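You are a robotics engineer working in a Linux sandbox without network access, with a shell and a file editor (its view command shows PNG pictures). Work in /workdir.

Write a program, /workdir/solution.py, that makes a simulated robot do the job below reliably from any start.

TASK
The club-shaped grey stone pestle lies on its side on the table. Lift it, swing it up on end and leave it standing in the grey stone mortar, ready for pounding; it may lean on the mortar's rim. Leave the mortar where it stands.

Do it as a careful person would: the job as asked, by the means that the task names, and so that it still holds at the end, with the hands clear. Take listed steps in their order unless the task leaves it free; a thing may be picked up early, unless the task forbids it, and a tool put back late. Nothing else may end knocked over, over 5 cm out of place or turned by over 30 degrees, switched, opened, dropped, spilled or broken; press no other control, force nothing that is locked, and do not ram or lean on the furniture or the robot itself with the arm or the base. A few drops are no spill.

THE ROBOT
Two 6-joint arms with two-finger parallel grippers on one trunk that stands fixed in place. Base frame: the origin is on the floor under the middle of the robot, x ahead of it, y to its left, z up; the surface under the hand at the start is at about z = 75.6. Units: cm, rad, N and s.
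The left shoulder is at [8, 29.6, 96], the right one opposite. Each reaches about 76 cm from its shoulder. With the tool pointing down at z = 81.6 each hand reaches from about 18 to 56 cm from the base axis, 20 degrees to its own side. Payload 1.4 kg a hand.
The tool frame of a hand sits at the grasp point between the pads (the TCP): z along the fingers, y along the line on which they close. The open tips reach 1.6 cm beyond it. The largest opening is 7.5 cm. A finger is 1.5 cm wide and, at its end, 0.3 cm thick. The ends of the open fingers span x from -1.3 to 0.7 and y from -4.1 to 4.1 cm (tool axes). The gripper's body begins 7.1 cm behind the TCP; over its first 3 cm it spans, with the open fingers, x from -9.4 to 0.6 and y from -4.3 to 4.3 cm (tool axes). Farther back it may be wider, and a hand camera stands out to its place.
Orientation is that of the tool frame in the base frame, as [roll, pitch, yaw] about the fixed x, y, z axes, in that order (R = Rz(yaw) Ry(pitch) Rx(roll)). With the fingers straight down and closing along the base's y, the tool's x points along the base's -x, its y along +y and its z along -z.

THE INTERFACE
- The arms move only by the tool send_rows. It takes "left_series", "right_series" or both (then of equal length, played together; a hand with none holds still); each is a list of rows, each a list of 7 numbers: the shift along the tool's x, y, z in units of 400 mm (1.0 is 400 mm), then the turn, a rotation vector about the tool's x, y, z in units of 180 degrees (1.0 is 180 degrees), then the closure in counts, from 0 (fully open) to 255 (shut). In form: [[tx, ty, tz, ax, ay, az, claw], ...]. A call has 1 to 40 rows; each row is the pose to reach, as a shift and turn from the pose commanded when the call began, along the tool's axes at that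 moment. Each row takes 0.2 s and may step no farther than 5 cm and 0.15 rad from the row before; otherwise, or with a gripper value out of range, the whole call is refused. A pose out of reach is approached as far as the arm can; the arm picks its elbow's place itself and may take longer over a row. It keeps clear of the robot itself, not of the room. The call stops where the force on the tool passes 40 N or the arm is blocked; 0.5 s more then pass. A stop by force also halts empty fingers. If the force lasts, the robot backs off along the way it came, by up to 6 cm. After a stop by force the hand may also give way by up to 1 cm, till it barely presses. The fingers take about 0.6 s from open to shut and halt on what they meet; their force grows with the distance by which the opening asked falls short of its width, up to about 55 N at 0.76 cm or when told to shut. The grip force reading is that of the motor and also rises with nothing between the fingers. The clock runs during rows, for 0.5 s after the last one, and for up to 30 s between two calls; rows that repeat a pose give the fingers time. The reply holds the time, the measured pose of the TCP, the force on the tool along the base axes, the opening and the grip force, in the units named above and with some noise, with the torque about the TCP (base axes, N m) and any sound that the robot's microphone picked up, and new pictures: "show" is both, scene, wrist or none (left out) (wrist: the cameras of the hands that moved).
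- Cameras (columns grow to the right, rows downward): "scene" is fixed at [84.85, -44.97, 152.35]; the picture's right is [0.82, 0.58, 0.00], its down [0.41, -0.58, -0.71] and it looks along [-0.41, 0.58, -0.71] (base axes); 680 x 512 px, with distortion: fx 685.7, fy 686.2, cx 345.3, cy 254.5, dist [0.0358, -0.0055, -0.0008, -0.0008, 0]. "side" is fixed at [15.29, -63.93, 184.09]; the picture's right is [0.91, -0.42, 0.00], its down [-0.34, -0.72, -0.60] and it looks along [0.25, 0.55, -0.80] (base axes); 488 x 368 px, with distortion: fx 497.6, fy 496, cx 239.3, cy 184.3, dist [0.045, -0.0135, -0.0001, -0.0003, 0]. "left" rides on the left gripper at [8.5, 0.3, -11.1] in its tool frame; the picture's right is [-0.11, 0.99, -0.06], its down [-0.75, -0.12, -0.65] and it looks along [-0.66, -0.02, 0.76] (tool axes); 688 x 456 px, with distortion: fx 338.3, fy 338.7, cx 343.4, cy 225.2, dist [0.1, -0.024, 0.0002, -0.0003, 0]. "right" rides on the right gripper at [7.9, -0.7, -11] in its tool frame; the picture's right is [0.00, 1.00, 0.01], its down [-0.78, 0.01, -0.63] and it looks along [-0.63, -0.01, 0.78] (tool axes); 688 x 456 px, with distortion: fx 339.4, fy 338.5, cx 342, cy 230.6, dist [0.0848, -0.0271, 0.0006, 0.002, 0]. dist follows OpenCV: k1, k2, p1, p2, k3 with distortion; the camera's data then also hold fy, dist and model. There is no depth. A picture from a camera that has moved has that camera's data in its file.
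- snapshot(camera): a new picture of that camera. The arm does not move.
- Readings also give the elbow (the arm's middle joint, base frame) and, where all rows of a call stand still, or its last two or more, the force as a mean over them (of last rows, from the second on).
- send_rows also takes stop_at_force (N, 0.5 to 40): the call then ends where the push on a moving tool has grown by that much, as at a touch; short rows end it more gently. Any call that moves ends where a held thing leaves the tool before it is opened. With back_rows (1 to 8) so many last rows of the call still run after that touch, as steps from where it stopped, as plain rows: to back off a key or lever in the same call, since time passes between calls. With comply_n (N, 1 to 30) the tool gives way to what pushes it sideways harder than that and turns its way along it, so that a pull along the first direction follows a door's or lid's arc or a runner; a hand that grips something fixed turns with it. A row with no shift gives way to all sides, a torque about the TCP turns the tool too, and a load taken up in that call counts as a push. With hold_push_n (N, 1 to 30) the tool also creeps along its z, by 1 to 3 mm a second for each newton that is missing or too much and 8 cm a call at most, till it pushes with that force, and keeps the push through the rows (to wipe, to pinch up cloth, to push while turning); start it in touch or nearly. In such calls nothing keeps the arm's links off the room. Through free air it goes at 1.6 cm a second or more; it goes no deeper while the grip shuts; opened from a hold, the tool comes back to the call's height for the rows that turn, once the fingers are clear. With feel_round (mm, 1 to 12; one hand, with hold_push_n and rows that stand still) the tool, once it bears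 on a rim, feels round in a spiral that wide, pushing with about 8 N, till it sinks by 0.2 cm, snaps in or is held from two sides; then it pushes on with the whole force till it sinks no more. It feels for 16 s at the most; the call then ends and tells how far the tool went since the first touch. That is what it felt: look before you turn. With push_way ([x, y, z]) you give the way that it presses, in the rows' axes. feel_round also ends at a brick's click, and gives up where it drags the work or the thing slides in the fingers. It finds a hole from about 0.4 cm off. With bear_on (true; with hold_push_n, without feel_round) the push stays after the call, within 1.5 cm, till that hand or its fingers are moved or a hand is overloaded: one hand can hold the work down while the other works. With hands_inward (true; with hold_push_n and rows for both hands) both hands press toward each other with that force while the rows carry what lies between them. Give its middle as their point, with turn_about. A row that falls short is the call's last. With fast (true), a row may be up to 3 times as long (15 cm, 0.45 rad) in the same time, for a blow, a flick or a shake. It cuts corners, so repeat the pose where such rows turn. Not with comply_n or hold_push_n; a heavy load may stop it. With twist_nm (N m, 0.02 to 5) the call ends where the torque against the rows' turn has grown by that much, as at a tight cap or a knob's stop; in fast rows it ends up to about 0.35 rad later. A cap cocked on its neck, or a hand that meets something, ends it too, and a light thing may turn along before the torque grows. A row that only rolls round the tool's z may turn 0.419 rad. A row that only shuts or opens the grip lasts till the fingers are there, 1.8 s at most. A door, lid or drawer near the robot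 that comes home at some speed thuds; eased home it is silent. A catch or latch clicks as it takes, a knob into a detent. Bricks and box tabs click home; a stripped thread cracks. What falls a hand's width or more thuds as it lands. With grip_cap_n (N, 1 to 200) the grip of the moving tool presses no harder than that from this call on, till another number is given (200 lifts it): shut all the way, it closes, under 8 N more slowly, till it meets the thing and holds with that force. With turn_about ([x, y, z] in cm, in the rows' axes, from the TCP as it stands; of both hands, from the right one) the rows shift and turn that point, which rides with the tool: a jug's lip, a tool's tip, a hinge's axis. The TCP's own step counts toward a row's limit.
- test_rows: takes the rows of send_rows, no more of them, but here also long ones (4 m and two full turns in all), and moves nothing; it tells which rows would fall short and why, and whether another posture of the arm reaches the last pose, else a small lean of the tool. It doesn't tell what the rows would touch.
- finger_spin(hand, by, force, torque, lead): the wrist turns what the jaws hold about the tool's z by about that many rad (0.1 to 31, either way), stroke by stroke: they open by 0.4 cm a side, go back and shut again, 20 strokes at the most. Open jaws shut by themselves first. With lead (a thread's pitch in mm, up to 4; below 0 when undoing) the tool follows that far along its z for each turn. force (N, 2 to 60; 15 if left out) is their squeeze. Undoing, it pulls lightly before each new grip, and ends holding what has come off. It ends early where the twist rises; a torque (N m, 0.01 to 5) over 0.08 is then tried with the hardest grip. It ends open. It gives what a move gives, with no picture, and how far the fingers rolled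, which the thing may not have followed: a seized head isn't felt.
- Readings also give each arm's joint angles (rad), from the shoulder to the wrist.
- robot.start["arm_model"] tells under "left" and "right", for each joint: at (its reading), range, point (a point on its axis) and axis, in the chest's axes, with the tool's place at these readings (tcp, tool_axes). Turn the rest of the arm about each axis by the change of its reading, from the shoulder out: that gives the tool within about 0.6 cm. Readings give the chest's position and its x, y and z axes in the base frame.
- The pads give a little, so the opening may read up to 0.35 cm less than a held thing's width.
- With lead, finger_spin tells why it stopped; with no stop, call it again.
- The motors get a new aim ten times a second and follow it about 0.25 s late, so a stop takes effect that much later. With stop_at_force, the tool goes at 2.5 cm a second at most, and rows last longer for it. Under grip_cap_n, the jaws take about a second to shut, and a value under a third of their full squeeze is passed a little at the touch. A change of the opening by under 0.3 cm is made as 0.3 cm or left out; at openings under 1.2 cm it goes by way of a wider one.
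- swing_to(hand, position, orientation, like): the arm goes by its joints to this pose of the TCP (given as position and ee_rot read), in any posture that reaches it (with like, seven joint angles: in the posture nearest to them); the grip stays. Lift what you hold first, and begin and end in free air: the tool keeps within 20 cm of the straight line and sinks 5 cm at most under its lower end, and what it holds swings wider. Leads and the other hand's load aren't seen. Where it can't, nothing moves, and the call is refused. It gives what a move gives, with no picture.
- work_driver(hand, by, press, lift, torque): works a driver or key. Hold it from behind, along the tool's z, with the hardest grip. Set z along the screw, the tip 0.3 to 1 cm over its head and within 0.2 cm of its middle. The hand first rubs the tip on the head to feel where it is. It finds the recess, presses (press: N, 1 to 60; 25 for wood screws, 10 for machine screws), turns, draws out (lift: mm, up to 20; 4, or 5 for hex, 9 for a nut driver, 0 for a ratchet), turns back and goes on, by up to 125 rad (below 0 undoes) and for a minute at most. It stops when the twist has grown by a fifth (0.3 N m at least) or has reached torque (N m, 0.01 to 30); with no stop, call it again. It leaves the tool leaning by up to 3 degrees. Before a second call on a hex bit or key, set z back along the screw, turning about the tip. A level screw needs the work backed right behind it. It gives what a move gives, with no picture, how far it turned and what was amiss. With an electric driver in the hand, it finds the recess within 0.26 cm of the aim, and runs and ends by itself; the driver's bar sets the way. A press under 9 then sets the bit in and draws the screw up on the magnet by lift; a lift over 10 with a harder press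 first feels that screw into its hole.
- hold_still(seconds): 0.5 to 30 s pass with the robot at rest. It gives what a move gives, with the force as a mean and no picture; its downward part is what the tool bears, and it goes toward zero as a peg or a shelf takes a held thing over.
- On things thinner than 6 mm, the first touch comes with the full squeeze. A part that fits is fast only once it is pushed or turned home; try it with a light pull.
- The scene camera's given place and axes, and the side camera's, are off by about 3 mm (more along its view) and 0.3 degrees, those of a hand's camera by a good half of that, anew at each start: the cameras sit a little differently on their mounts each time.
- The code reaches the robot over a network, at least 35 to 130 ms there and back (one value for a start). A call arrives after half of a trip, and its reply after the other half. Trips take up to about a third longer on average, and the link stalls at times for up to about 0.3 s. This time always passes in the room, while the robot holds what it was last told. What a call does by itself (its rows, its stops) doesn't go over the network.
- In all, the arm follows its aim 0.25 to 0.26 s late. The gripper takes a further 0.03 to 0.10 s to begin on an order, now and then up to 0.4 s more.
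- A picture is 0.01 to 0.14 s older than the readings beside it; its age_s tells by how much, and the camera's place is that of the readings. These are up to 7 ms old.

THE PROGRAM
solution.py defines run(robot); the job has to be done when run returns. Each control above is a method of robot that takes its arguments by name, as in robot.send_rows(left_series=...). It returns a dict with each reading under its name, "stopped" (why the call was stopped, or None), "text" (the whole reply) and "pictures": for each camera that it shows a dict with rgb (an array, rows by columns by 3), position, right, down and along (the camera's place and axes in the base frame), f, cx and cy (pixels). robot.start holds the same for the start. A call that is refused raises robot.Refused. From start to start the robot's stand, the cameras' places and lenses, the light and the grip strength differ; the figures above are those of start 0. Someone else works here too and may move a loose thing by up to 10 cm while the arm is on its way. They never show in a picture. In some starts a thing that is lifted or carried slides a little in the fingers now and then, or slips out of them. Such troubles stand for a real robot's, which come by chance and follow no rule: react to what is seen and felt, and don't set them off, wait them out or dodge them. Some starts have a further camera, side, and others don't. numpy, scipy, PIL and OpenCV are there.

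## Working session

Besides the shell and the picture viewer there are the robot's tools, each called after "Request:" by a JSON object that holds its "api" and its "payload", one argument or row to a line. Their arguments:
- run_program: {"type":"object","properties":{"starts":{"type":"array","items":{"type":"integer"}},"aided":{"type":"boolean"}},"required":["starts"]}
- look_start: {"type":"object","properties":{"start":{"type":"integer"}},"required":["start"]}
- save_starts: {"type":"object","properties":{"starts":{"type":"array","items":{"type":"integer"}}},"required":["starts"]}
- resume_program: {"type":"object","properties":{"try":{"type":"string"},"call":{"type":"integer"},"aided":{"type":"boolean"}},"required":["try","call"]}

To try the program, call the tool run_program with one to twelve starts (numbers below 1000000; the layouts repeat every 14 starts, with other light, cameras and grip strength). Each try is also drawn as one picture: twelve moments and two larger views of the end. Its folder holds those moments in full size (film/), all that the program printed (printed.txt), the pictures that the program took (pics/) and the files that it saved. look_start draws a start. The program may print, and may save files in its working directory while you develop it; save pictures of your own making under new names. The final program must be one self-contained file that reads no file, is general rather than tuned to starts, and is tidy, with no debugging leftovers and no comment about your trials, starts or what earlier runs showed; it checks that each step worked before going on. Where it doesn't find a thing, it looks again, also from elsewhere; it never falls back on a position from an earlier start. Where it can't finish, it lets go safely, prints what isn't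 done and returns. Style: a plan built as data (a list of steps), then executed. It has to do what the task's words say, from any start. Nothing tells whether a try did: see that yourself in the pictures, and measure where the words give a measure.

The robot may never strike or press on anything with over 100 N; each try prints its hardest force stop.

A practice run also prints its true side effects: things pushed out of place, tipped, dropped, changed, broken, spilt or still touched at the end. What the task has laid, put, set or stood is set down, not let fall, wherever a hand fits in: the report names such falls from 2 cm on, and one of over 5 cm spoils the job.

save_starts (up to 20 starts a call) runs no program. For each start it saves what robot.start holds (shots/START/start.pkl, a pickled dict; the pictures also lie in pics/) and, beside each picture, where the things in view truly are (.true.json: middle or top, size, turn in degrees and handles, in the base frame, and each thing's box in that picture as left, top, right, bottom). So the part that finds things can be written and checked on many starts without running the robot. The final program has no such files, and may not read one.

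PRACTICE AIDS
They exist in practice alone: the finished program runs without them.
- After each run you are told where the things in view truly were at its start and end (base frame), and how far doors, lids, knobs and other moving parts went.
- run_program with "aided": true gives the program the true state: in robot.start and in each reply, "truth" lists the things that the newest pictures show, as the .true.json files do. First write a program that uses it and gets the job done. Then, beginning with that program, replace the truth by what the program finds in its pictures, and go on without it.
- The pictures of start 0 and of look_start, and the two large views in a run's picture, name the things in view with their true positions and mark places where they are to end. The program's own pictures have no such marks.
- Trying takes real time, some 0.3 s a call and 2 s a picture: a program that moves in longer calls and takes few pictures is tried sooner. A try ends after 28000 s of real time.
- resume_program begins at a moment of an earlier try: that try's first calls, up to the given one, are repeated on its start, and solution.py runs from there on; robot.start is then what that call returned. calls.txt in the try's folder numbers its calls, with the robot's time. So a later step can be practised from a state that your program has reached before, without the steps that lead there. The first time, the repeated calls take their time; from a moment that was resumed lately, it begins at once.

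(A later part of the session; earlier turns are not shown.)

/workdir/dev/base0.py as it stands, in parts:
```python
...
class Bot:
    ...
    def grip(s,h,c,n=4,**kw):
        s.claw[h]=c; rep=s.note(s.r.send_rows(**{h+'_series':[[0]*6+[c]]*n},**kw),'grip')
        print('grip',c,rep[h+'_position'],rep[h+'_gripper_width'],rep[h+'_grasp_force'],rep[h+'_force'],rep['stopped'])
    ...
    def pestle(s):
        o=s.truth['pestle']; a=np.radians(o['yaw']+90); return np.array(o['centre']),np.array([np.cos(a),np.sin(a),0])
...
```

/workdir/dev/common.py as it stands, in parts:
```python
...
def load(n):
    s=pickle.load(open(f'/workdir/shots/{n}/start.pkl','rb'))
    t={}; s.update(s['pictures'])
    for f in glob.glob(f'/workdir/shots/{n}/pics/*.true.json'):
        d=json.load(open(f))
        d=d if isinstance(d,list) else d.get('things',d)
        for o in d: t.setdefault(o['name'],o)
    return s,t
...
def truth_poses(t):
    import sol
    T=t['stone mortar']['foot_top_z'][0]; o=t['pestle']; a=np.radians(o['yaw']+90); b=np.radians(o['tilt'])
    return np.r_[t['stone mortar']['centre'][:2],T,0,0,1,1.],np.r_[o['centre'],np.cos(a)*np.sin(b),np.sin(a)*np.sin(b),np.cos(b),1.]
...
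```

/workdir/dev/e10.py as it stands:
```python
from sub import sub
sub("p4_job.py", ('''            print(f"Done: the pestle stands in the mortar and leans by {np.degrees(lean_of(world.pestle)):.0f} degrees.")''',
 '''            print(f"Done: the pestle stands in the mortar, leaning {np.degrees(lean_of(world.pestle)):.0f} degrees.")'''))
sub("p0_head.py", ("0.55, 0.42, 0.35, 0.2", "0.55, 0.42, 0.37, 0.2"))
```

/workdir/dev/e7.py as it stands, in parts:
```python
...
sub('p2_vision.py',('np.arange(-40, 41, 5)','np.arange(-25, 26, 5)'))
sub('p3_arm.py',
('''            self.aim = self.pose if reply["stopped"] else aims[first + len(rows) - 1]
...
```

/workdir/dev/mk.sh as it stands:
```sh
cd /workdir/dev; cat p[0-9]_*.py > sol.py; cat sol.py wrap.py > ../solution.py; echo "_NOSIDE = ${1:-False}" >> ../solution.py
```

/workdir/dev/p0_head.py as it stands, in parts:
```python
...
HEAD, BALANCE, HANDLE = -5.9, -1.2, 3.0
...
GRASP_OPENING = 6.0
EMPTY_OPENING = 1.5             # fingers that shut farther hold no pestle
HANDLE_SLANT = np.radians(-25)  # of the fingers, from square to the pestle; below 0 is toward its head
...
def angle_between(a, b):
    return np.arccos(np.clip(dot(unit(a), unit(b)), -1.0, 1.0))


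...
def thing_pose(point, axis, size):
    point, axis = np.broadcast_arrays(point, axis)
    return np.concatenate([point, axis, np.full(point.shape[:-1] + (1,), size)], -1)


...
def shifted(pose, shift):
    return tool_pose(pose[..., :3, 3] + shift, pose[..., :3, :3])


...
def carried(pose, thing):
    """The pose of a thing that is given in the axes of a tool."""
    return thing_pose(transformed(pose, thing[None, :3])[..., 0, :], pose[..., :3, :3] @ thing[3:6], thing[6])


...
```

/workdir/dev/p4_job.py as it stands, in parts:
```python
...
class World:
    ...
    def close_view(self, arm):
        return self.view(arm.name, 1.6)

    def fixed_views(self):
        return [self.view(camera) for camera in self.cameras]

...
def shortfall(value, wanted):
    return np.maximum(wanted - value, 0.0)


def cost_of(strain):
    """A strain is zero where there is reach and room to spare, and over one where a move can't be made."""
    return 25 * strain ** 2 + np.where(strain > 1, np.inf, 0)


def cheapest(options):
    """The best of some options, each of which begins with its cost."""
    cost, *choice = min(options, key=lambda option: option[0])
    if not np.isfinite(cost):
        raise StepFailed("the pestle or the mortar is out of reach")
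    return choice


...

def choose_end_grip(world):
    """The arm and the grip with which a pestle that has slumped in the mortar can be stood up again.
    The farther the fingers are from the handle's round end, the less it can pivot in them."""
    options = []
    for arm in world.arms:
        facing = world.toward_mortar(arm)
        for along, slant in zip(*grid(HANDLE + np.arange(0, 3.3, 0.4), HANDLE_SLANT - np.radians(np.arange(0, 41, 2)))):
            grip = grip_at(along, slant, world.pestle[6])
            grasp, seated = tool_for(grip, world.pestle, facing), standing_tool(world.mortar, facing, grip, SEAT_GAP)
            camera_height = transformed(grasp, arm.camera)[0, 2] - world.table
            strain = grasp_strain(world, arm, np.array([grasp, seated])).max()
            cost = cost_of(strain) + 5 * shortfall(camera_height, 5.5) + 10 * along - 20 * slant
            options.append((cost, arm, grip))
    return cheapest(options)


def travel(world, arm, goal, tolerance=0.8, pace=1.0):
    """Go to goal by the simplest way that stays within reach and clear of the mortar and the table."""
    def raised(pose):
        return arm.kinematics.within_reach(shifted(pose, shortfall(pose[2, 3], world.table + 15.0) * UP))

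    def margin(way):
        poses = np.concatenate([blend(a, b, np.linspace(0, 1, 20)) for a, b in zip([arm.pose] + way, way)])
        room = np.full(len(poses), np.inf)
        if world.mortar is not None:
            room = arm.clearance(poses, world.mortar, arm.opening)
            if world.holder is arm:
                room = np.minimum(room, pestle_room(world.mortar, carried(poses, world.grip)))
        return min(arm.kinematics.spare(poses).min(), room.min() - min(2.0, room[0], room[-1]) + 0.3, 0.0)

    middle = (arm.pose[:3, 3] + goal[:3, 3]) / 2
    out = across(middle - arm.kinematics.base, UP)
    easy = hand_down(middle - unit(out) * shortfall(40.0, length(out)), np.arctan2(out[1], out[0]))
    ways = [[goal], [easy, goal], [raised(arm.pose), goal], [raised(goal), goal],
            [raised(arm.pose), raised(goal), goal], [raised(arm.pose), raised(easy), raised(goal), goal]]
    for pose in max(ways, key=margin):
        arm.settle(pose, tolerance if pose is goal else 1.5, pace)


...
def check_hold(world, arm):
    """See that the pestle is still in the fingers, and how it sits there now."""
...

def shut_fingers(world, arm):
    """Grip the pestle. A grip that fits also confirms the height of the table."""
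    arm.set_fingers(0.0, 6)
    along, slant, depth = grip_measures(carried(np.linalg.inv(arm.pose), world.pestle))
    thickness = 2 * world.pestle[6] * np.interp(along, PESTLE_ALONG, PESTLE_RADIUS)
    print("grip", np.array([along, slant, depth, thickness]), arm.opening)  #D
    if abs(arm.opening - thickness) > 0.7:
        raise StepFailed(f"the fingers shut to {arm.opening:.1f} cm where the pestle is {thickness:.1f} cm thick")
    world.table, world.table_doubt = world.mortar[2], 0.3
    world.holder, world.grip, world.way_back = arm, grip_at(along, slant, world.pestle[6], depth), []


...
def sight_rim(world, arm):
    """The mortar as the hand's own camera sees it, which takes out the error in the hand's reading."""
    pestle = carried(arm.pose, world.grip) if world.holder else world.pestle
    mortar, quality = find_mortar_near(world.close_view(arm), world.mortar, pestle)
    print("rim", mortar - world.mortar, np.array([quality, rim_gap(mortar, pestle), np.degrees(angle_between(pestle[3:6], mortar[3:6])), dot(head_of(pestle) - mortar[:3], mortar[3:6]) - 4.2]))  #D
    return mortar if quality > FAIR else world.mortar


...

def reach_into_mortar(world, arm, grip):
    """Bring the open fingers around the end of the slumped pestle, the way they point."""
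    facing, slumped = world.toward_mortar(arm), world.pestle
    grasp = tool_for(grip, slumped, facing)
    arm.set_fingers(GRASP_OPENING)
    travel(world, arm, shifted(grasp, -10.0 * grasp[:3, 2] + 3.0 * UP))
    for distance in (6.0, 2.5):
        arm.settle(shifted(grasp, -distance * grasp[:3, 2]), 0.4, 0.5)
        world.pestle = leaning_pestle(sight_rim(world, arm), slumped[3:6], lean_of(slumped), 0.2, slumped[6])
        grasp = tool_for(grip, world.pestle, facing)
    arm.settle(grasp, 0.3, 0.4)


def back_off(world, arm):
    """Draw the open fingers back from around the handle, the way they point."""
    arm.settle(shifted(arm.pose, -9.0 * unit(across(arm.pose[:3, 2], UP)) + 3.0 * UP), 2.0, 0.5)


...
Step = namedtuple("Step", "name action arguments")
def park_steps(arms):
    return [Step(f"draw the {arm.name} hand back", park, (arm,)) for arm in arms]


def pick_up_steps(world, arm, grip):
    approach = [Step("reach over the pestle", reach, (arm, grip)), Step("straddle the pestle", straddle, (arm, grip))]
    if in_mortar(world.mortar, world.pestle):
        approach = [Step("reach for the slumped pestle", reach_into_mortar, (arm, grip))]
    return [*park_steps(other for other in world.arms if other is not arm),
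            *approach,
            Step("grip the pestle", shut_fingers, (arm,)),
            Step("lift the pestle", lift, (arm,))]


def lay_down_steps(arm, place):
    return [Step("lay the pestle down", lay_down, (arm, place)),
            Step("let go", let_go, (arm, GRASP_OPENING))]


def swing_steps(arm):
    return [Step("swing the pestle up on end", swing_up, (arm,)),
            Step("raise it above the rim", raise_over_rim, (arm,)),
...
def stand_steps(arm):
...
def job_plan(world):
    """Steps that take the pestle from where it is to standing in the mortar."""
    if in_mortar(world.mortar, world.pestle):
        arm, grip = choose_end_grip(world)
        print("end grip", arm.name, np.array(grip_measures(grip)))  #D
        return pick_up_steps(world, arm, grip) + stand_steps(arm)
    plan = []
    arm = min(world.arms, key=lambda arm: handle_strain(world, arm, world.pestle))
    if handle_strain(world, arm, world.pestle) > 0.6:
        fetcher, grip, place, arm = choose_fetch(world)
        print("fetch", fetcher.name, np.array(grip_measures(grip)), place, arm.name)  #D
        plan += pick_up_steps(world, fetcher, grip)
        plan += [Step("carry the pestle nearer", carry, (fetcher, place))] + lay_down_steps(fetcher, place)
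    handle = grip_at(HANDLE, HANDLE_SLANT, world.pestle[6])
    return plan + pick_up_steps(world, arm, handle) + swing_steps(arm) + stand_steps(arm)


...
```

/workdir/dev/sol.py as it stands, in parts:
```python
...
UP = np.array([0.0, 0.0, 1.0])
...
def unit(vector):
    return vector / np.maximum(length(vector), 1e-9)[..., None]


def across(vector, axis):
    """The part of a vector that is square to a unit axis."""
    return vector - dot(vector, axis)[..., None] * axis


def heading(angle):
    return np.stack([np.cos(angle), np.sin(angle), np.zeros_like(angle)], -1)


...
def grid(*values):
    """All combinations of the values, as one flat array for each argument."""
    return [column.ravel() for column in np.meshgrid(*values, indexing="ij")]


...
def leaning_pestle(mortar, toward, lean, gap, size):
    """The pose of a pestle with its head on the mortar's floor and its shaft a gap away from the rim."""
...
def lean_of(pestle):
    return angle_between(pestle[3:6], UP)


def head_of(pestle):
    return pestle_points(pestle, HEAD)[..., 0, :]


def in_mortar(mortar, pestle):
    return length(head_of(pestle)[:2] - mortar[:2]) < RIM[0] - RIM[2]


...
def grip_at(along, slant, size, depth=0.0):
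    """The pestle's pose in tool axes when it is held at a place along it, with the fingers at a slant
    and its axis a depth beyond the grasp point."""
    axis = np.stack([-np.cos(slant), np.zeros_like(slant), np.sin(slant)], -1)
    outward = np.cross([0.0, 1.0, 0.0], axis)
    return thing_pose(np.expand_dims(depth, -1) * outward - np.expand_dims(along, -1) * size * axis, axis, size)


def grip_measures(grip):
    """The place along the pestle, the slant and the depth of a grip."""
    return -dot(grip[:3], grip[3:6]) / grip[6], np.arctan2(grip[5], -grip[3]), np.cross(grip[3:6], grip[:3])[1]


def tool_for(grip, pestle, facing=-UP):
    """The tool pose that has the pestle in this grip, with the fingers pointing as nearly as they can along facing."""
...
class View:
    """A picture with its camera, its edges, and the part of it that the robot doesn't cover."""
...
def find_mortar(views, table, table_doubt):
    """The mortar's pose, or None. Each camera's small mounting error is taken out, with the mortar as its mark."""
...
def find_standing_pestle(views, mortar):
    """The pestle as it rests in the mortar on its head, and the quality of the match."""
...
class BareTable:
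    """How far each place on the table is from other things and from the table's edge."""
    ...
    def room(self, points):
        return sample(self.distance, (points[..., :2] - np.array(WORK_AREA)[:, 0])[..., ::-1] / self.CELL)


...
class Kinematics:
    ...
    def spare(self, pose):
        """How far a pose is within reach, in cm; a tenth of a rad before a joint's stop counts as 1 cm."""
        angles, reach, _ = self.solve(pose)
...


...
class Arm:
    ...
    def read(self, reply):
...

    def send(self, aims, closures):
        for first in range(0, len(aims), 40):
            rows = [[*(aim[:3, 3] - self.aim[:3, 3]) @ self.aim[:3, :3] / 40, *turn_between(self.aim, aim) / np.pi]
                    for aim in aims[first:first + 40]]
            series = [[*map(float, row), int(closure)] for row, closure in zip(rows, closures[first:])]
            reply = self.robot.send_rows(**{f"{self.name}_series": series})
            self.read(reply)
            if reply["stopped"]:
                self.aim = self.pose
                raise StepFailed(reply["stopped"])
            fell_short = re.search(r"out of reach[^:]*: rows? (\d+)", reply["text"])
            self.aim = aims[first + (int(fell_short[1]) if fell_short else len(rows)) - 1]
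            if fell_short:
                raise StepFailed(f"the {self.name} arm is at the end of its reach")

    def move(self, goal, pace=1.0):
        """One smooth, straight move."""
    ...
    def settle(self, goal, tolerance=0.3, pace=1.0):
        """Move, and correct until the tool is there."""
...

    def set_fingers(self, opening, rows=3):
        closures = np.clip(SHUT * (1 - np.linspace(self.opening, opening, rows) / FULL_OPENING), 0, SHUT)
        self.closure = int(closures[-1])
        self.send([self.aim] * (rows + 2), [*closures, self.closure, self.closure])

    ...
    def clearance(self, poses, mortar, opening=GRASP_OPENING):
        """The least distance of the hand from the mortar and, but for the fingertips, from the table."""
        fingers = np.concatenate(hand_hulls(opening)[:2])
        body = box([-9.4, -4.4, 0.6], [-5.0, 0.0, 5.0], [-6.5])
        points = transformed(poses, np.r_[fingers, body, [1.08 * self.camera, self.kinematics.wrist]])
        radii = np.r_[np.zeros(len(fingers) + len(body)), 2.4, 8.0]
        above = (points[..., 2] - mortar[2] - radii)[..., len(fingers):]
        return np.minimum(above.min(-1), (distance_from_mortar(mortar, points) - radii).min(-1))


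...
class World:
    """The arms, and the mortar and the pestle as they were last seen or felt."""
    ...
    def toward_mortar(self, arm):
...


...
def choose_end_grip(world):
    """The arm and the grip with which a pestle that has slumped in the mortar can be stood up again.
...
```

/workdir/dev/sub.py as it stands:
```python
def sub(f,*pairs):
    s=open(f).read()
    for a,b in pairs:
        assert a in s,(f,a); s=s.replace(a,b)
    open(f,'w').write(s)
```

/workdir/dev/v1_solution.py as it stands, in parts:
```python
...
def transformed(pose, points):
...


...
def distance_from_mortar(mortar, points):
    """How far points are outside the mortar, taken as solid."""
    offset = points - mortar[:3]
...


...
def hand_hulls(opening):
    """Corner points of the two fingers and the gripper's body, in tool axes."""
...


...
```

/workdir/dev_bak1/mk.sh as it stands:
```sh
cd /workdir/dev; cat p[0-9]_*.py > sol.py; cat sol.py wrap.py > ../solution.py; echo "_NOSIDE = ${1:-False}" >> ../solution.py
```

```bash
cd /workdir/dev; export OMP_NUM_THREADS=1 OPENBLAS_NUM_THREADS=1; cat p[0-9]_*.py > sol.py
cat > t12.py <<'EOF'
from common import *; from sol import *; import time,sys
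np.set_printoptions(precision=2,suppress=True,linewidth=200)
class Fake:
    def __init__(s,st): s.start=st
    def snapshot(s,camera): return s.start
# measured slump
d='/workdir/runs/022_start585230/pics/'
V=[]
for f in ['116_scene','117_side']:
    j=json.load(open(d+f+'.json')); cam={k:np.array(v) if isinstance(v,list) else v for k,v in j.items()}; cam['rgb']=cv2.imread(d+f+'.png')[...,::-1].copy(); V.append(View(cam,[]))
m=find_mortar(V,76.8,.3); p,q=find_standing_pestle(V,m); print(m,p,q,np.degrees(lean_of(p)))
for n in (2,4,3):
    s,t=load(n); w=World(Fake(s)); w.mortar,p0=truth_poses(t); w.table=w.mortar[2]
    if n==2: print(w.arms[0].kinematics.limits, w.arms[0].kinematics.links, w.arms[0].kinematics.wrist, w.arms[0].kinematics.base,t['pestle'])
    print('layout',n,w.mortar[:3])
    f=w.toward_mortar(w.arms[0]); a0=np.arctan2(f[1],f[0])
    for az in range(-180,180,30):
        p=leaning_pestle(w.mortar,heading(a0+np.radians(az)),np.radians(50),0.1,1.)
        w.pestle=p
        try: arm,g=choose_end_grip(w); cur='%s %.1f %d'%(arm.name[0],grip_measures(g)[0],np.degrees(grip_measures(g)[1]))
        except StepFailed: cur='-'
        out=[]
        for arm in w.arms:
          for sq in (0,np.pi):
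            sl,tilt=grid(np.radians(np.arange(-45,46,3)),np.radians(np.arange(-80,81,5)))
            grips=grip_at(np.full(len(sl),4.6),sq+sl,1.)
            side=unit(np.cross(UP,p[3:6])); dn=unit(across(-UP,p[3:6]))
            T=tool_for(grips,p,np.cos(tilt)[:,None]*dn+np.sin(tilt)[:,None]*side)
            sp=arm.kinematics.spare(T); room=arm.clearance(T,w.mortar,4.5)
            ok=(sp>1.5)&(room>-0.3)
            if ok.any():
                c=np.where(ok,abs(sl)+abs(tilt)*2,np.inf); i=c.argmin()
                out.append('%s%d sl %d tilt %d dip %d room %.1f'%(arm.name[0],sq>0,np.degrees(sl[i]),np.degrees(tilt[i]),np.degrees(np.arcsin(-T[i,2,2])),room[i]))
        print(az,cur,'|',' | '.join(out))
EOF
python t12.py
```

```text
[68.08 -4.26 76.98  0.    0.    1.    1.01] [70.04 -5.48 84.9   0.66 -0.44  0.61  0.99] 0.44510515891730973 52.54523289076388
[[-3.02 -3.11 -0.21 -1.3  -1.54 -2.06]
 [ 2.58  0.49  2.81  1.78  1.54  2.06]] [ 2.   26.4  25.22  7.4 ] [ -4.41  -0.01 -16.63] [ 6.01 30.01 95.99] {'name': 'pestle', 'centre': [65.1, 12.3, 78.6], 'size': [4.0, 3.8, 15.5], 'yaw': -85.0, 'tilt': 92, 'foot_top_z': [76.4, 80.8], 'box': [232, 127, 279, 158]}
layout 2 [67.6 -4.3 77. ]
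-180 l 4.6 -65 | r0 sl 0 tilt -55 dip 26 room -0.2
-150 r 6.2 -49 | l0 sl 0 tilt 80 dip 7 room -0.2
-120 l 6.2 -25 | l0 sl 0 tilt 59 dip 22 room -0.2
-90 l 5.8 -25 | l0 sl 0 tilt 50 dip 29 room -0.2 | r0 sl 0 tilt 65 dip 18 room -0.2
-60 r 6.2 -25 | l0 sl 27 tilt 35 dip 15 room -0.2 | r0 sl 0 tilt 45 dip 32 room -0.2
-30 r 6.2 -25 | r0 sl 6 tilt 35 dip 33 room -0.0
0 - | r0 sl 24 tilt 20 dip 23 room -0.0
30 - | r0 sl 27 tilt 10 dip 22 room -0.2
60 - | l0 sl 27 tilt -35 dip 15 room -0.1 | r0 sl 27 tilt -5 dip 22 room -0.3
90 l 5.8 -25 | l0 sl 0 tilt -50 dip 29 room -0.2 | r0 sl 27 tilt -14 dip 21 room -0.3
120 l 6.2 -25 | l0 sl 0 tilt -59 dip 22 room -0.2 | r0 sl 24 tilt -25 dip 21 room -0.1
150 r 6.2 -25 | l0 sl 0 tilt -80 dip 7 room -0.2 | r0 sl 0 tilt -40 dip 35 room -0.2
layout 4 [60.7 -8.7 76.3]
-180 l 5.0 -61 | r0 sl -42 tilt -14 dip 78 room -0.2
-150 l 6.2 -41 | l0 sl 0 tilt 75 dip 11 room -0.2
-120 r 5.4 -61 | l0 sl 0 tilt 50 dip 29 room -0.2
-90 l 6.2 -25 | l0 sl 0 tilt 40 dip 35 room -0.2 | r0 sl -3 tilt 70 dip 17 room -0.3
-60 r 6.2 -25 | l0 sl 14 tilt 29 dip 28 room 0.0 | r0 sl 0 tilt 29 dip 41 room -0.2
-30 r 6.2 -25 | l0 sl 18 tilt 40 dip 21 room -0.1 | r0 sl 0 tilt 20 dip 46 room -0.3
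0 - | r0 sl 18 tilt 0 dip 32 room 0.0
30 - | l0 sl 21 tilt -29 dip 22 room -0.3 | r0 sl 6 tilt 0 dip 44 room 0.2
60 - | l0 sl 14 tilt -29 dip 28 room 0.1 | r0 sl 6 tilt 0 dip 44 room 0.2
90 l 6.2 -25 | l0 sl 0 tilt -40 dip 35 room -0.2 | r0 sl 9 tilt 0 dip 41 room 0.3
120 r 6.2 -25 | l0 sl 0 tilt -50 dip 29 room -0.2 | r0 sl 14 tilt -5 dip 34 room 0.2
150 r 6.2 -25 | l0 sl 0 tilt -75 dip 11 room -0.2 | r0 sl 0 tilt -20 dip 46 room -0.3
layout 3 [ 60.3 -17.2  75.6]
-180 l 3.8 -65 | r0 sl -45 tilt -10 dip 81 room -0.0 | r1 sl 42 tilt -14 dip 78 room -0.2
-150 l 6.2 -41 | r1 sl 45 tilt -20 dip 74 room -0.3
-120 l 6.2 -25 | l0 sl 0 tilt 59 dip 22 room -0.2
-90 r 6.2 -45 | l0 sl 0 tilt 55 dip 26 room -0.2 | r0 sl 0 tilt 70 dip 15 room -0.2 | r1 sl 45 tilt 14 dip 77 room -0.2
-60 r 6.2 -25 | l0 sl 27 tilt 45 dip 11 room -0.2 | r0 sl 0 tilt 25 dip 43 room -0.3 | r1 sl 42 tilt 14 dip 78 room -0.2
-30 r 6.2 -25 | r0 sl 6 tilt 10 dip 43 room -0.1
0 r 5.8 -25 | r0 sl 6 tilt 0 dip 44 room 0.2
30 - | r0 sl 0 tilt 0 dip 50 room 0.2
60 - | l0 sl 27 tilt -45 dip 11 room -0.1 | r0 sl 0 tilt 0 dip 50 room 0.2
90 - | l0 sl 0 tilt -55 dip 26 room -0.2 | r0 sl 0 tilt 0 dip 50 room 0.2
120 r 6.2 -25 | l0 sl 0 tilt -59 dip 22 room -0.2 | r0 sl 3 tilt -5 dip 46 room 0.0
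150 r 6.2 -25 | r0 sl 0 tilt -14 dip 47 room -0.2 | r1 sl 39 tilt -14 dip 78 room -0.3
```

```bash
cd /workdir/dev; export OMP_NUM_THREADS=1 OPENBLAS_NUM_THREADS=1
cat > t13.py <<'EOF'
from common import *; from sol import *; import time,sys
np.set_printoptions(precision=2,suppress=True,linewidth=200)
class Fake:
    def __init__(s,st): s.start=st
    def snapshot(s,camera): return s.start
for n in (2,8):
    s,t=load(n); w=World(Fake(s)); w.mortar,p0=truth_poses(t); w.table=w.mortar[2]
    print('layout',n,w.mortar[:3],[a.camera for a in w.arms])
    f=w.toward_mortar(w.arms[0]); a0=np.arctan2(f[1],f[0])
    for az in range(-180,180,20):
        p=leaning_pestle(w.mortar,heading(a0+np.radians(az)),np.radians(52),0.1,1.)
        out=[]
        for along in (4.6,5.4):
          best=(-9,)
          for arm in w.arms:
            sl,tilt=grid(np.radians(np.arange(-66,46,3)),np.radians(np.arange(-180,180,5)))
            grips=grip_at(np.full(len(sl),along),sl,1.,np.full(len(sl),0.2))
            side=unit(np.cross(UP,p[3:6])); dn=unit(across(-UP,p[3:6]))
            T=tool_for(grips,p,np.cos(tilt)[:,None]*dn+np.sin(tilt)[:,None]*side)
            sp=arm.kinematics.spare(T)
            F=[np.concatenate([h[:4]*(1-u)+h[4:]*u for u in np.linspace(0,1,6)]) for h in hand_hulls(4.8)[:2]]
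            fr=distance_from_mortar(w.mortar,transformed(T,np.concatenate(F))).min(-1)
            C=transformed(T,1.08*arm.camera[None])[:,0]; cr=np.minimum(distance_from_mortar(w.mortar,C)-1.8,C[:,2]-w.table-4.5)
            room=np.minimum(np.minimum(fr,cr),arm.clearance(T,w.mortar,4.8)+0.6)
            c=np.where(sp>1.0,np.minimum(room,1.2)-0.1*abs(sl+0.4),-9); i=c.argmax()
            if c[i]>best[0]: best=(c[i],'%s sl %3d tilt %4d dip %2d roll %3d fing %.1f cam %.1f'%(arm.name[0],np.degrees(sl[i]),np.degrees(tilt[i]),np.degrees(np.arcsin(-T[i,2,2])),np.degrees(np.arcsin(T[i,2,1])),fr[i],cr[i]))
          out.append(best[1])
        print('%4d'%az,' | '.join(out))
EOF
python t13.py
```

```text
layout 2 [67.6 -4.3 77. ] [array([  8.6 ,   0.64, -10.9 ]), array([  8.33,  -0.75, -11.13])]
-180 r sl -66 tilt -180 dip 14 roll   0 fing 0.3 cam 0.2 | r sl -66 tilt -180 dip 14 roll   0 fing 0.8 cam 0.7
-160 r sl -66 tilt -180 dip 14 roll   0 fing 0.3 cam 0.2 | r sl -66 tilt -180 dip 14 roll   0 fing 0.8 cam 0.7
-140 r sl -66 tilt -180 dip 14 roll   0 fing 0.3 cam 0.2 | r sl -66 tilt -180 dip 14 roll   0 fing 0.8 cam 0.7
-120 r sl -66 tilt -180 dip 14 roll   0 fing 0.3 cam 0.2 | r sl -66 tilt -180 dip 14 roll   0 fing 0.8 cam 0.7
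-100 r sl -66 tilt -180 dip 14 roll   0 fing 0.3 cam 0.2 | r sl -66 tilt -180 dip 14 roll   0 fing 0.8 cam 0.7
 -80 r sl -66 tilt -180 dip 14 roll   0 fing 0.3 cam 0.2 | r sl -66 tilt -180 dip 14 roll   0 fing 0.8 cam 0.7
 -60 l sl  33 tilt   29 dip 13 roll  23 fing -0.3 cam 0.6 | r sl   3 tilt   50 dip 28 roll  37 fing 0.1 cam 2.8
 -40 l sl  39 tilt   20 dip 10 roll  15 fing 0.1 cam -0.1 | r sl   3 tilt   50 dip 28 roll  37 fing 0.1 cam 2.8
 -20 r sl  36 tilt   20 dip 13 roll  15 fing 0.1 cam 0.6 | r sl  24 tilt   25 dip 23 roll  19 fing 0.4 cam 0.5
   0 r sl  36 tilt   10 dip 15 roll   7 fing 0.3 cam 0.6 | r sl  24 tilt   20 dip 25 roll  15 fing 0.6 cam 0.5
  20 r sl  36 tilt    0 dip 16 roll   0 fing 0.6 cam 0.6 | r sl  24 tilt   20 dip 25 roll  15 fing 0.6 cam 0.5
  40 r sl  36 tilt    0 dip 16 roll   0 fing 0.6 cam 0.6 | r sl  27 tilt   25 dip 20 roll  19 fing 0.4 cam 0.3
  60 r sl  36 tilt    0 dip 16 roll   0 fing 0.6 cam 0.6 | l sl  27 tilt  -35 dip 17 roll -26 fing 0.2 cam 0.3
  80 r sl  36 tilt    0 dip 16 roll   0 fing 0.6 cam 0.6 | r sl  21 tilt  -25 dip 26 roll -19 fing 0.4 cam 0.6
 100 r sl  39 tilt  -10 dip 12 roll  -7 fing 0.4 cam 0.3 | r sl  21 tilt  -25 dip 26 roll -19 fing 0.4 cam 0.6
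 120 r sl  36 tilt  -20 dip 13 roll -15 fing 0.1 cam 0.6 | r sl  21 tilt  -25 dip 26 roll -19 fing 0.4 cam 0.6
 140 l sl -66 tilt  170 dip 14 roll   7 fing -0.0 cam 0.1 | l sl -66 tilt  170 dip 14 roll   7 fing 0.5 cam 0.6
 160 l sl -66 tilt  170 dip 14 roll   7 fing -0.0 cam 0.1 | l sl -66 tilt  170 dip 14 roll   7 fing 0.5 cam 0.6
layout 8 [65.9  0.1 76.8] [array([  7.94,   1.07, -10.88]), array([  7.79,  -1.02, -10.87])]
-180 l sl -66 tilt -180 dip 14 roll   0 fing 0.3 cam 0.5 | l sl -66 tilt -180 dip 14 roll   0 fing 0.8 cam 1.0
-160 l sl -66 tilt -180 dip 14 roll   0 fing 0.3 cam 0.5 | l sl -66 tilt -180 dip 14 roll   0 fing 0.8 cam 1.0
-140 l sl -66 tilt -180 dip 14 roll   0 fing 0.3 cam 0.5 | l sl -66 tilt -180 dip 14 roll   0 fing 0.8 cam 1.0
-120 r sl -66 tilt -180 dip 14 roll   0 fing 0.3 cam 0.7 | r sl -66 tilt -180 dip 14 roll   0 fing 0.8 cam 1.2
-100 r sl -66 tilt -180 dip 14 roll   0 fing 0.3 cam 0.7 | r sl -66 tilt -180 dip 14 roll   0 fing 0.8 cam 1.2
 -80 r sl -66 tilt -180 dip 14 roll   0 fing 0.3 cam 0.7 | r sl -66 tilt -180 dip 14 roll   0 fing 0.8 cam 1.2
 -60 l sl  36 tilt   20 dip 13 roll  15 fing 0.1 cam 0.1 | l sl  14 tilt   29 dip 29 roll  23 fing 0.3 cam 1.1
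 -40 l sl  33 tilt   10 dip 18 roll   7 fing 0.2 cam 0.2 | l sl  18 tilt   29 dip 27 roll  23 fing 0.3 cam 0.6
 -20 l sl  29 tilt    0 dip 22 roll   0 fing 0.5 cam 0.3 | r sl  14 tilt   29 dip 29 roll  23 fing 0.3 cam 0.9
   0 l sl  27 tilt    0 dip 24 roll   0 fing 0.4 cam 0.5 | r sl  21 tilt   25 dip 26 roll  19 fing 0.4 cam 0.3
  20 l sl  29 tilt    0 dip 22 roll   0 fing 0.5 cam 0.3 | r sl  21 tilt   25 dip 26 roll  19 fing 0.4 cam 0.3
  40 r sl  29 tilt    5 dip 21 roll   3 fing 0.3 cam 0.3 | l sl  21 tilt  -25 dip 26 roll -19 fing 0.4 cam 0.4
  60 r sl  29 tilt    5 dip 21 roll   3 fing 0.3 cam 0.3 | l sl  21 tilt  -25 dip 26 roll -19 fing 0.4 cam 0.4
  80 r sl  29 tilt   -5 dip 21 roll  -3 fing 0.3 cam 0.2 | l sl  18 tilt  -29 dip 27 roll -23 fing 0.3 cam 0.6
 100 r sl  33 tilt  -10 dip 18 roll  -7 fing 0.2 cam 0.1 | r sl  18 tilt  -29 dip 27 roll -23 fing 0.3 cam 0.6
 120 r sl  33 tilt  -20 dip 16 roll -15 fing 0.1 cam 0.1 | l sl -63 tilt -165 dip 11 roll -11 fing 0.4 cam 0.4
 140 l sl -66 tilt -180 dip 14 roll   0 fing 0.3 cam 0.5 | l sl -66 tilt -180 dip 14 roll   0 fing 0.8 cam 1.0
 160 l sl -66 tilt -180 dip 14 roll   0 fing 0.3 cam 0.5 | l sl -66 tilt -180 dip 14 roll   0 fing 0.8 cam 1.0
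```

```bash
cd /workdir/dev; export OMP_NUM_THREADS=1 OPENBLAS_NUM_THREADS=1; mkdir -p v1; cp p[0-9]_*.py v1/
cat > e11.py <<'EOF'
from sub import sub
import re
sub("p0_head.py", ('''EMPTY_OPENING = 1.5 ''','''NARROW_OPENING = 4.8            # for reaching into the mortar
FIRM_GRIP, LIGHT_GRIP = 200, 12  # N at most; in a light grip the pestle can pivot
EMPTY_OPENING = 1.5 '''))
sub("p3_arm.py",
 ("def send(self, aims, closures):","def send(self, aims, closures, **options):"),
 ('''self.robot.send_rows(**{f"{self.name}_series": series})''','''self.robot.send_rows(**{f"{self.name}_series": series}, **options)'''),
 ("def set_fingers(self, opening, rows=3):","def set_fingers(self, opening, rows=3, **options):"),
 ("[*closures, self.closure, self.closure])","[*closures, self.closure, self.closure], **options)"),
 ("len(body)), 2.4, 8.0]","len(body)), 2.0, 8.0]"))
s=open("p4_job.py").read()
a=s.index("def choose_end_grip"); b=s.index("def travel")
s=s[:a]+'''def righting_poses(pestle, grip, facing):
    """Tool poses that swing a slumped pestle upright about its head, while it pivots to the usual slant."""
    along, slant, depth = grip_measures(grip)
    shares = np.linspace(0, 1, 7)[1:]
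    axes = unit(pestle[3:6] + np.outer(shares, UP - pestle[3:6]))
    grips = grip_at(along, slant + shares * (HANDLE_SLANT - slant), pestle[6], depth)
    return tool_for(grips, thing_pose(head_of(pestle) - HEAD * pestle[6] * axes, axes, pestle[6]), facing)


def short_of(grasp, distance):
    """A tool pose on the gently sinking way to a grasp at the mortar."""
    return shifted(grasp, distance * (0.25 * UP - unit(across(grasp[..., :3, 2], UP))))


def choose_end_grip(world):
    """How to take a slumped pestle where its handle sticks out of the mortar: arm, grip and the way the hand faces."""
    along, slant = grid(np.arange(4.0, 5.3, 0.2), np.radians(np.arange(-66, 40, 3)))
    grips = grip_at(along, slant, world.pestle[6], 0.2)
    options = []
    for arm in world.arms:
        for facing in heading(np.radians(np.arange(0, 360, 4))):
            grasps = tool_for(grips, world.pestle, facing)
            way = np.array([short_of(grasps, distance) for distance in (0.0, 12.0)])
            cameras = transformed(way, arm.camera[None])[..., 0, :]
            cost = (cost_of(shortfall(arm.kinematics.spare(way).min(0), 3.0) / 2.5)
                    + 4 * cost_of(shortfall(arm.clearance(way, world.mortar, NARROW_OPENING).min(0), 1.0) / 1.4)
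                    + 5 * shortfall(cameras[0, :, 2] - world.table, 5.5)
                    + 2 * shortfall(world.bare_table.room(cameras).min(0), 4.0) + 10 * along)
            best = np.argmin(cost)
            spare = arm.kinematics.spare(righting_poses(world.pestle, grips[best], facing)).min()
            options.append((cost[best] + cost_of(shortfall(spare, 2.0) / 1.7), arm, grips[best], facing))
    return cheapest(options)


'''+s[b:]
a=s.index("def reach_into_mortar"); b=s.index("def back_off")
s=s[:a]+'''def reach_into_mortar(world, arm, grip, facing):
    """Bring the open fingers around the end of the slumped pestle."""
    slumped = world.pestle
    grasp = tool_for(grip, slumped, facing)
    arm.set_fingers(NARROW_OPENING)
    travel(world, arm, shifted(short_of(grasp, 12.0), 3.0 * UP))
    for distance in (12.0, 7.0):
        arm.settle(short_of(grasp, distance), 0.4, 0.5)
        world.pestle = leaning_pestle(sight_rim(world, arm), slumped[3:6], lean_of(slumped), 0.2, slumped[6])
        grasp = tool_for(grip, world.pestle, facing)
    arm.move(short_of(grasp, 2.0), 0.4)
    world.close_view(arm)  #D
    arm.settle(grasp, 0.3, 0.3)
    world.close_view(arm), world.fixed_views()  #D


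def swing_upright(world, arm, facing):
    """Right the lightly held pestle, which the mortar keeps by its head, and then grip it firmly."""
    for pose in righting_poses(carried(arm.pose, world.grip), world.grip, facing):
        arm.move(pose, 0.5)
    world.fixed_views()  #D
    arm.set_fingers(0.0, grip_cap_n=FIRM_GRIP)
    along, _, depth = grip_measures(world.grip)
    world.grip = grip_at(along, HANDLE_SLANT, world.grip[6], depth)
    check_hold(world, arm)


'''+s[b:]
open("p4_job.py","w").write(s)
sub("p4_job.py",
 ("def shut_fingers(world, arm):","def shut_fingers(world, arm, force):"),
 ("arm.set_fingers(0.0, 6)","arm.set_fingers(0.0, 6, grip_cap_n=force)"),
 ('''    approach = [Step("reach over the pestle", reach, (arm, grip)), Step("straddle the pestle", straddle, (arm, grip))]
    if in_mortar(world.mortar, world.pestle):
        approach = [Step("reach for the slumped pestle", reach_into_mortar, (arm, grip))]
    return [*park_steps(other for other in world.arms if other is not arm),
            *approach,
            Step("grip the pestle", shut_fingers, (arm,)),
            Step("lift the pestle", lift, (arm,))]
''','''    return [*park_steps(other for other in world.arms if other is not arm),
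            Step("reach over the pestle", reach, (arm, grip)),
            Step("straddle the pestle", straddle, (arm, grip)),
            Step("grip the pestle", shut_fingers, (arm, FIRM_GRIP)),
            Step("lift the pestle", lift, (arm,))]


def righting_steps(arm, grip, facing):
    return [Step("reach for the slumped pestle", reach_into_mortar, (arm, grip, facing)),
            Step("grip it lightly", shut_fingers, (arm, LIGHT_GRIP)),
            Step("swing it upright", swing_upright, (arm, facing)),
            Step("lift the pestle", lift, (arm,))]
'''),
 ("arm, grip = choose_end_grip(world)","arm, grip, facing = choose_end_grip(world)"),
 ('''np.array(grip_measures(grip)))  #D
        return pick_up_steps(world, arm, grip) + stand_steps(arm)''','''np.array(grip_measures(grip)), facing, world.pestle)  #D
        return righting_steps(arm, grip, facing) + stand_steps(arm)'''))
EOF
python e11.py; cat p[0-9]_*.py > sol.py
cat > t14.py <<'EOF'
from common import *; from sol import *; import time,sys
np.set_printoptions(precision=2,suppress=True,linewidth=200)
class Fake:
    def __init__(s,st): s.start=st
    def snapshot(s,camera): return s.start
for n in map(int,sys.argv[2:]):
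    s,t=load(n); w=World(Fake(s)); w.mortar,p0=truth_poses(t); w.table=w.mortar[2]; w.bare_table=BareTable(w.fixed_views(),w.mortar,p0)
    f=w.toward_mortar(w.arms[0]); a0=np.arctan2(f[1],f[0]); bad=[]
    for az in range(-180,180,20):
        w.pestle=p=leaning_pestle(w.mortar,heading(a0+np.radians(az)),np.radians(52),0.2,1.); t0=time.time()
        try: arm,g,fc=choose_end_grip(w)
        except StepFailed: bad.append(az); continue
        T=tool_for(g,p,fc); a,sl,_=grip_measures(g)
        if sys.argv[1]=='v': print(az,arm.name[0],'%.1f sl %d dip %d roll %d yaw %d room %.1f spare %.1f %.1fs'%(a,np.degrees(sl),np.degrees(np.arcsin(-T[2,2])),np.degrees(np.arcsin(T[2,1])),np.degrees(angle_between(fc,w.toward_mortar(arm))),arm.clearance(T,w.mortar,4.8),arm.kinematics.spare(T),time.time()-t0))
    print(n,'bad',bad)
EOF
python t14.py v 2; python t14.py q 0 1 3 4 5 6 7 8 9 10 11 12 13 | tr '\n' ';'
```

```text
-180 r 5.2 sl -48 dip 0 roll -20 yaw 34 room 0.2 spare 5.8 0.3s
-160 r 5.2 sl -66 dip 14 roll -1 yaw 30 room 0.6 spare 8.1 0.3s
-140 r 5.2 sl -66 dip 14 roll -1 yaw 10 room 0.6 spare 8.2 0.4s
-120 r 5.2 sl -66 dip 14 roll -1 yaw 9 room 0.6 spare 8.1 0.4s
-100 r 5.2 sl -66 dip 14 roll 3 yaw 25 room 0.5 spare 9.0 0.3s
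-80 l 5.2 sl 14 dip 2 roll 49 yaw 14 room 0.1 spare 6.1 0.3s
-60 l 5.2 sl 26 dip 7 roll 40 yaw 18 room 0.4 spare 4.0 0.3s
-40 l 5.0 sl 29 dip 7 roll 37 yaw 2 room 0.3 spare 2.0 0.3s
-20 r 5.2 sl 29 dip 7 roll 37 yaw 34 room 0.5 spare 8.0 0.4s
0 r 5.2 sl 29 dip 7 roll 37 yaw 14 room 0.5 spare 7.1 0.3s
20 r 4.4 sl 39 dip 12 roll 1 yaw 30 room 0.5 spare 2.9 0.3s
40 r 4.6 sl 36 dip 15 roll 1 yaw 10 room 0.5 spare 3.6 0.3s
60 r 4.6 sl 36 dip 15 roll 1 yaw 9 room 0.5 spare 3.5 0.3s
80 r 4.4 sl 39 dip 12 roll 1 yaw 29 room 0.5 spare 2.7 0.3s
100 r 5.2 sl 26 dip 8 roll -38 yaw 9 room 0.4 spare 6.4 0.3s
120 r 5.2 sl 26 dip 8 roll -38 yaw 29 room 0.4 spare 8.1 0.3s
140 r 5.2 sl 21 dip 6 roll -44 yaw 37 room 0.3 spare 7.4 0.3s
160 r 5.2 sl 14 dip -1 roll -51 yaw 33 room 0.1 spare 4.1 0.3s
2 bad []
0 bad [];1 bad [];3 bad [];4 bad [];5 bad [];6 bad [];7 bad [];8 bad [];9 bad [];10 bad [];11 bad [];12 bad [];13 bad [];
```

```bash
cd /workdir/dev; export OMP_NUM_THREADS=1 OPENBLAS_NUM_THREADS=1
python - <<'EOF'
from sub import sub
sub("p4_job.py",("4.0) + 10 * along)","4.0) + 25 * along + 150 * abs(grasps[:, 2, 1]))"))
EOF
cat p[0-9]_*.py > sol.py; python t14.py v 2 | cut -c1-60; python t14.py v 10| cut -c1-60 | sed -n '1~2p'
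cat > h3.py <<'EOF'

_init = World.__init__
def _i(self, robot):
    _init(self, robot); self.was_over_mortar = True; self.cameras = ['scene'] if _NOSIDE else ['scene', 'side']
World.__init__ = _i
ROUNDS = 2
EOF
sh mk.sh; cat h3.py >> ../solution.py
```

```text
-180 r 5.2 sl -48 dip 0 roll -20 yaw 34 room 0.2 spare 5.8 0
-160 r 5.2 sl -66 dip 14 roll -1 yaw 30 room 0.6 spare 8.1 0
-140 r 5.2 sl -66 dip 14 roll -1 yaw 10 room 0.6 spare 8.2 0
-120 r 5.2 sl -66 dip 14 roll -1 yaw 9 room 0.6 spare 8.1 0.
-100 r 5.2 sl -66 dip 14 roll -1 yaw 29 room 0.6 spare 8.5 0
-80 r 5.2 sl -51 dip 1 roll 18 yaw 33 room 0.2 spare 6.4 0.3
-60 l 5.2 sl 26 dip 11 roll 34 yaw 26 room 0.4 spare 3.3 0.3
-40 l 4.8 sl 36 dip 12 roll 20 yaw 22 room 0.2 spare 1.6 0.3
-20 l 4.6 sl 39 dip 12 roll 6 yaw 14 room 0.4 spare 0.6 0.3s
0 l 4.2 sl 39 dip 12 roll 1 yaw 1 room 0.4 spare 0.9 0.3s
20 r 4.4 sl 39 dip 12 roll 1 yaw 30 room 0.5 spare 2.9 0.3s
40 r 4.4 sl 39 dip 12 roll 1 yaw 10 room 0.5 spare 4.3 0.3s
60 r 4.4 sl 39 dip 12 roll 1 yaw 9 room 0.5 spare 4.3 0.3s
80 r 4.4 sl 39 dip 12 roll 1 yaw 29 room 0.5 spare 2.7 0.3s
100 r 4.4 sl 39 dip 12 roll -3 yaw 45 room 0.4 spare 1.3 0.3
120 r 5.2 sl 26 dip 15 roll -30 yaw 41 room 0.4 spare 5.9 0.
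140 r 5.2 sl 21 dip 6 roll -44 yaw 37 room 0.3 spare 7.4 0.3
160 r 5.2 sl 14 dip -1 roll -51 yaw 33 room 0.1 spare 4.1 0.
2 bad []
-180 l 5.2 sl -63 dip 11 roll 2 yaw 2 room 0.7 spare 6.2 0.3
-140 r 5.2 sl -63 dip 11 roll -2 yaw 18 room 0.7 spare 4.7 0
-100 r 5.2 sl -63 dip 11 roll -2 yaw 21 room 0.7 spare 4.9 0
-60 r 5.2 sl -66 dip 14 roll 7 yaw 53 room 0.3 spare 2.9 0.3
-20 l 4.2 sl 39 dip 12 roll 2 yaw 18 room 0.3 spare 6.6 0.3s
20 r 4.2 sl 39 dip 12 roll 2 yaw 38 room 0.3 spare 7.7 0.3s
60 r 4.2 sl 39 dip 12 roll 2 yaw 1 room 0.3 spare 7.0 0.3s
100 r 4.2 sl 39 dip 12 roll 2 yaw 41 room 0.3 spare 6.7 0.3s
140 l 5.2 sl -63 dip 11 roll -2 yaw 38 room 0.7 spare 6.1 0.
10 bad []
```

Request:
{"api": "resume_program", "payload": {
  "try": "022_start585230",
  "call": 93,
  "aided": true
}}

```text
start 585230: the program ran to its end; ended at 354 s after 125 calls; force stops 0; side effects: none; picture: runs/023_start585230/film.png
truly, at the start (base frame, cm): pestle middle [65.1, 12.3, 78.6], turned -85.0 degrees; stone mortar middle [67.6, -4.3, 81.3], turned -67.0 degrees; spring roll middle [69.1, -21.9, 78.7], turned -129.0 degrees; spring roll middle [70.7, -25.3, 78.7], turned -122.0 degrees; dinner plate middle [72.6, -25.2, 78.0], turned -124.0 degrees; spring roll middle [74.1, -25.7, 78.7], turned -125.0 degrees; spring roll middle [76.1, -28.4, 78.7], turned -118.0 degrees; garlic clove middle [77.2, -11.9, 77.4], turned -54.0 degrees
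truly, at the end (base frame, cm): pestle middle [65.8, -5.9, 85.0], turned -69.0 degrees; stone mortar middle [67.6, -4.4, 81.3], turned -67.0 degrees
```

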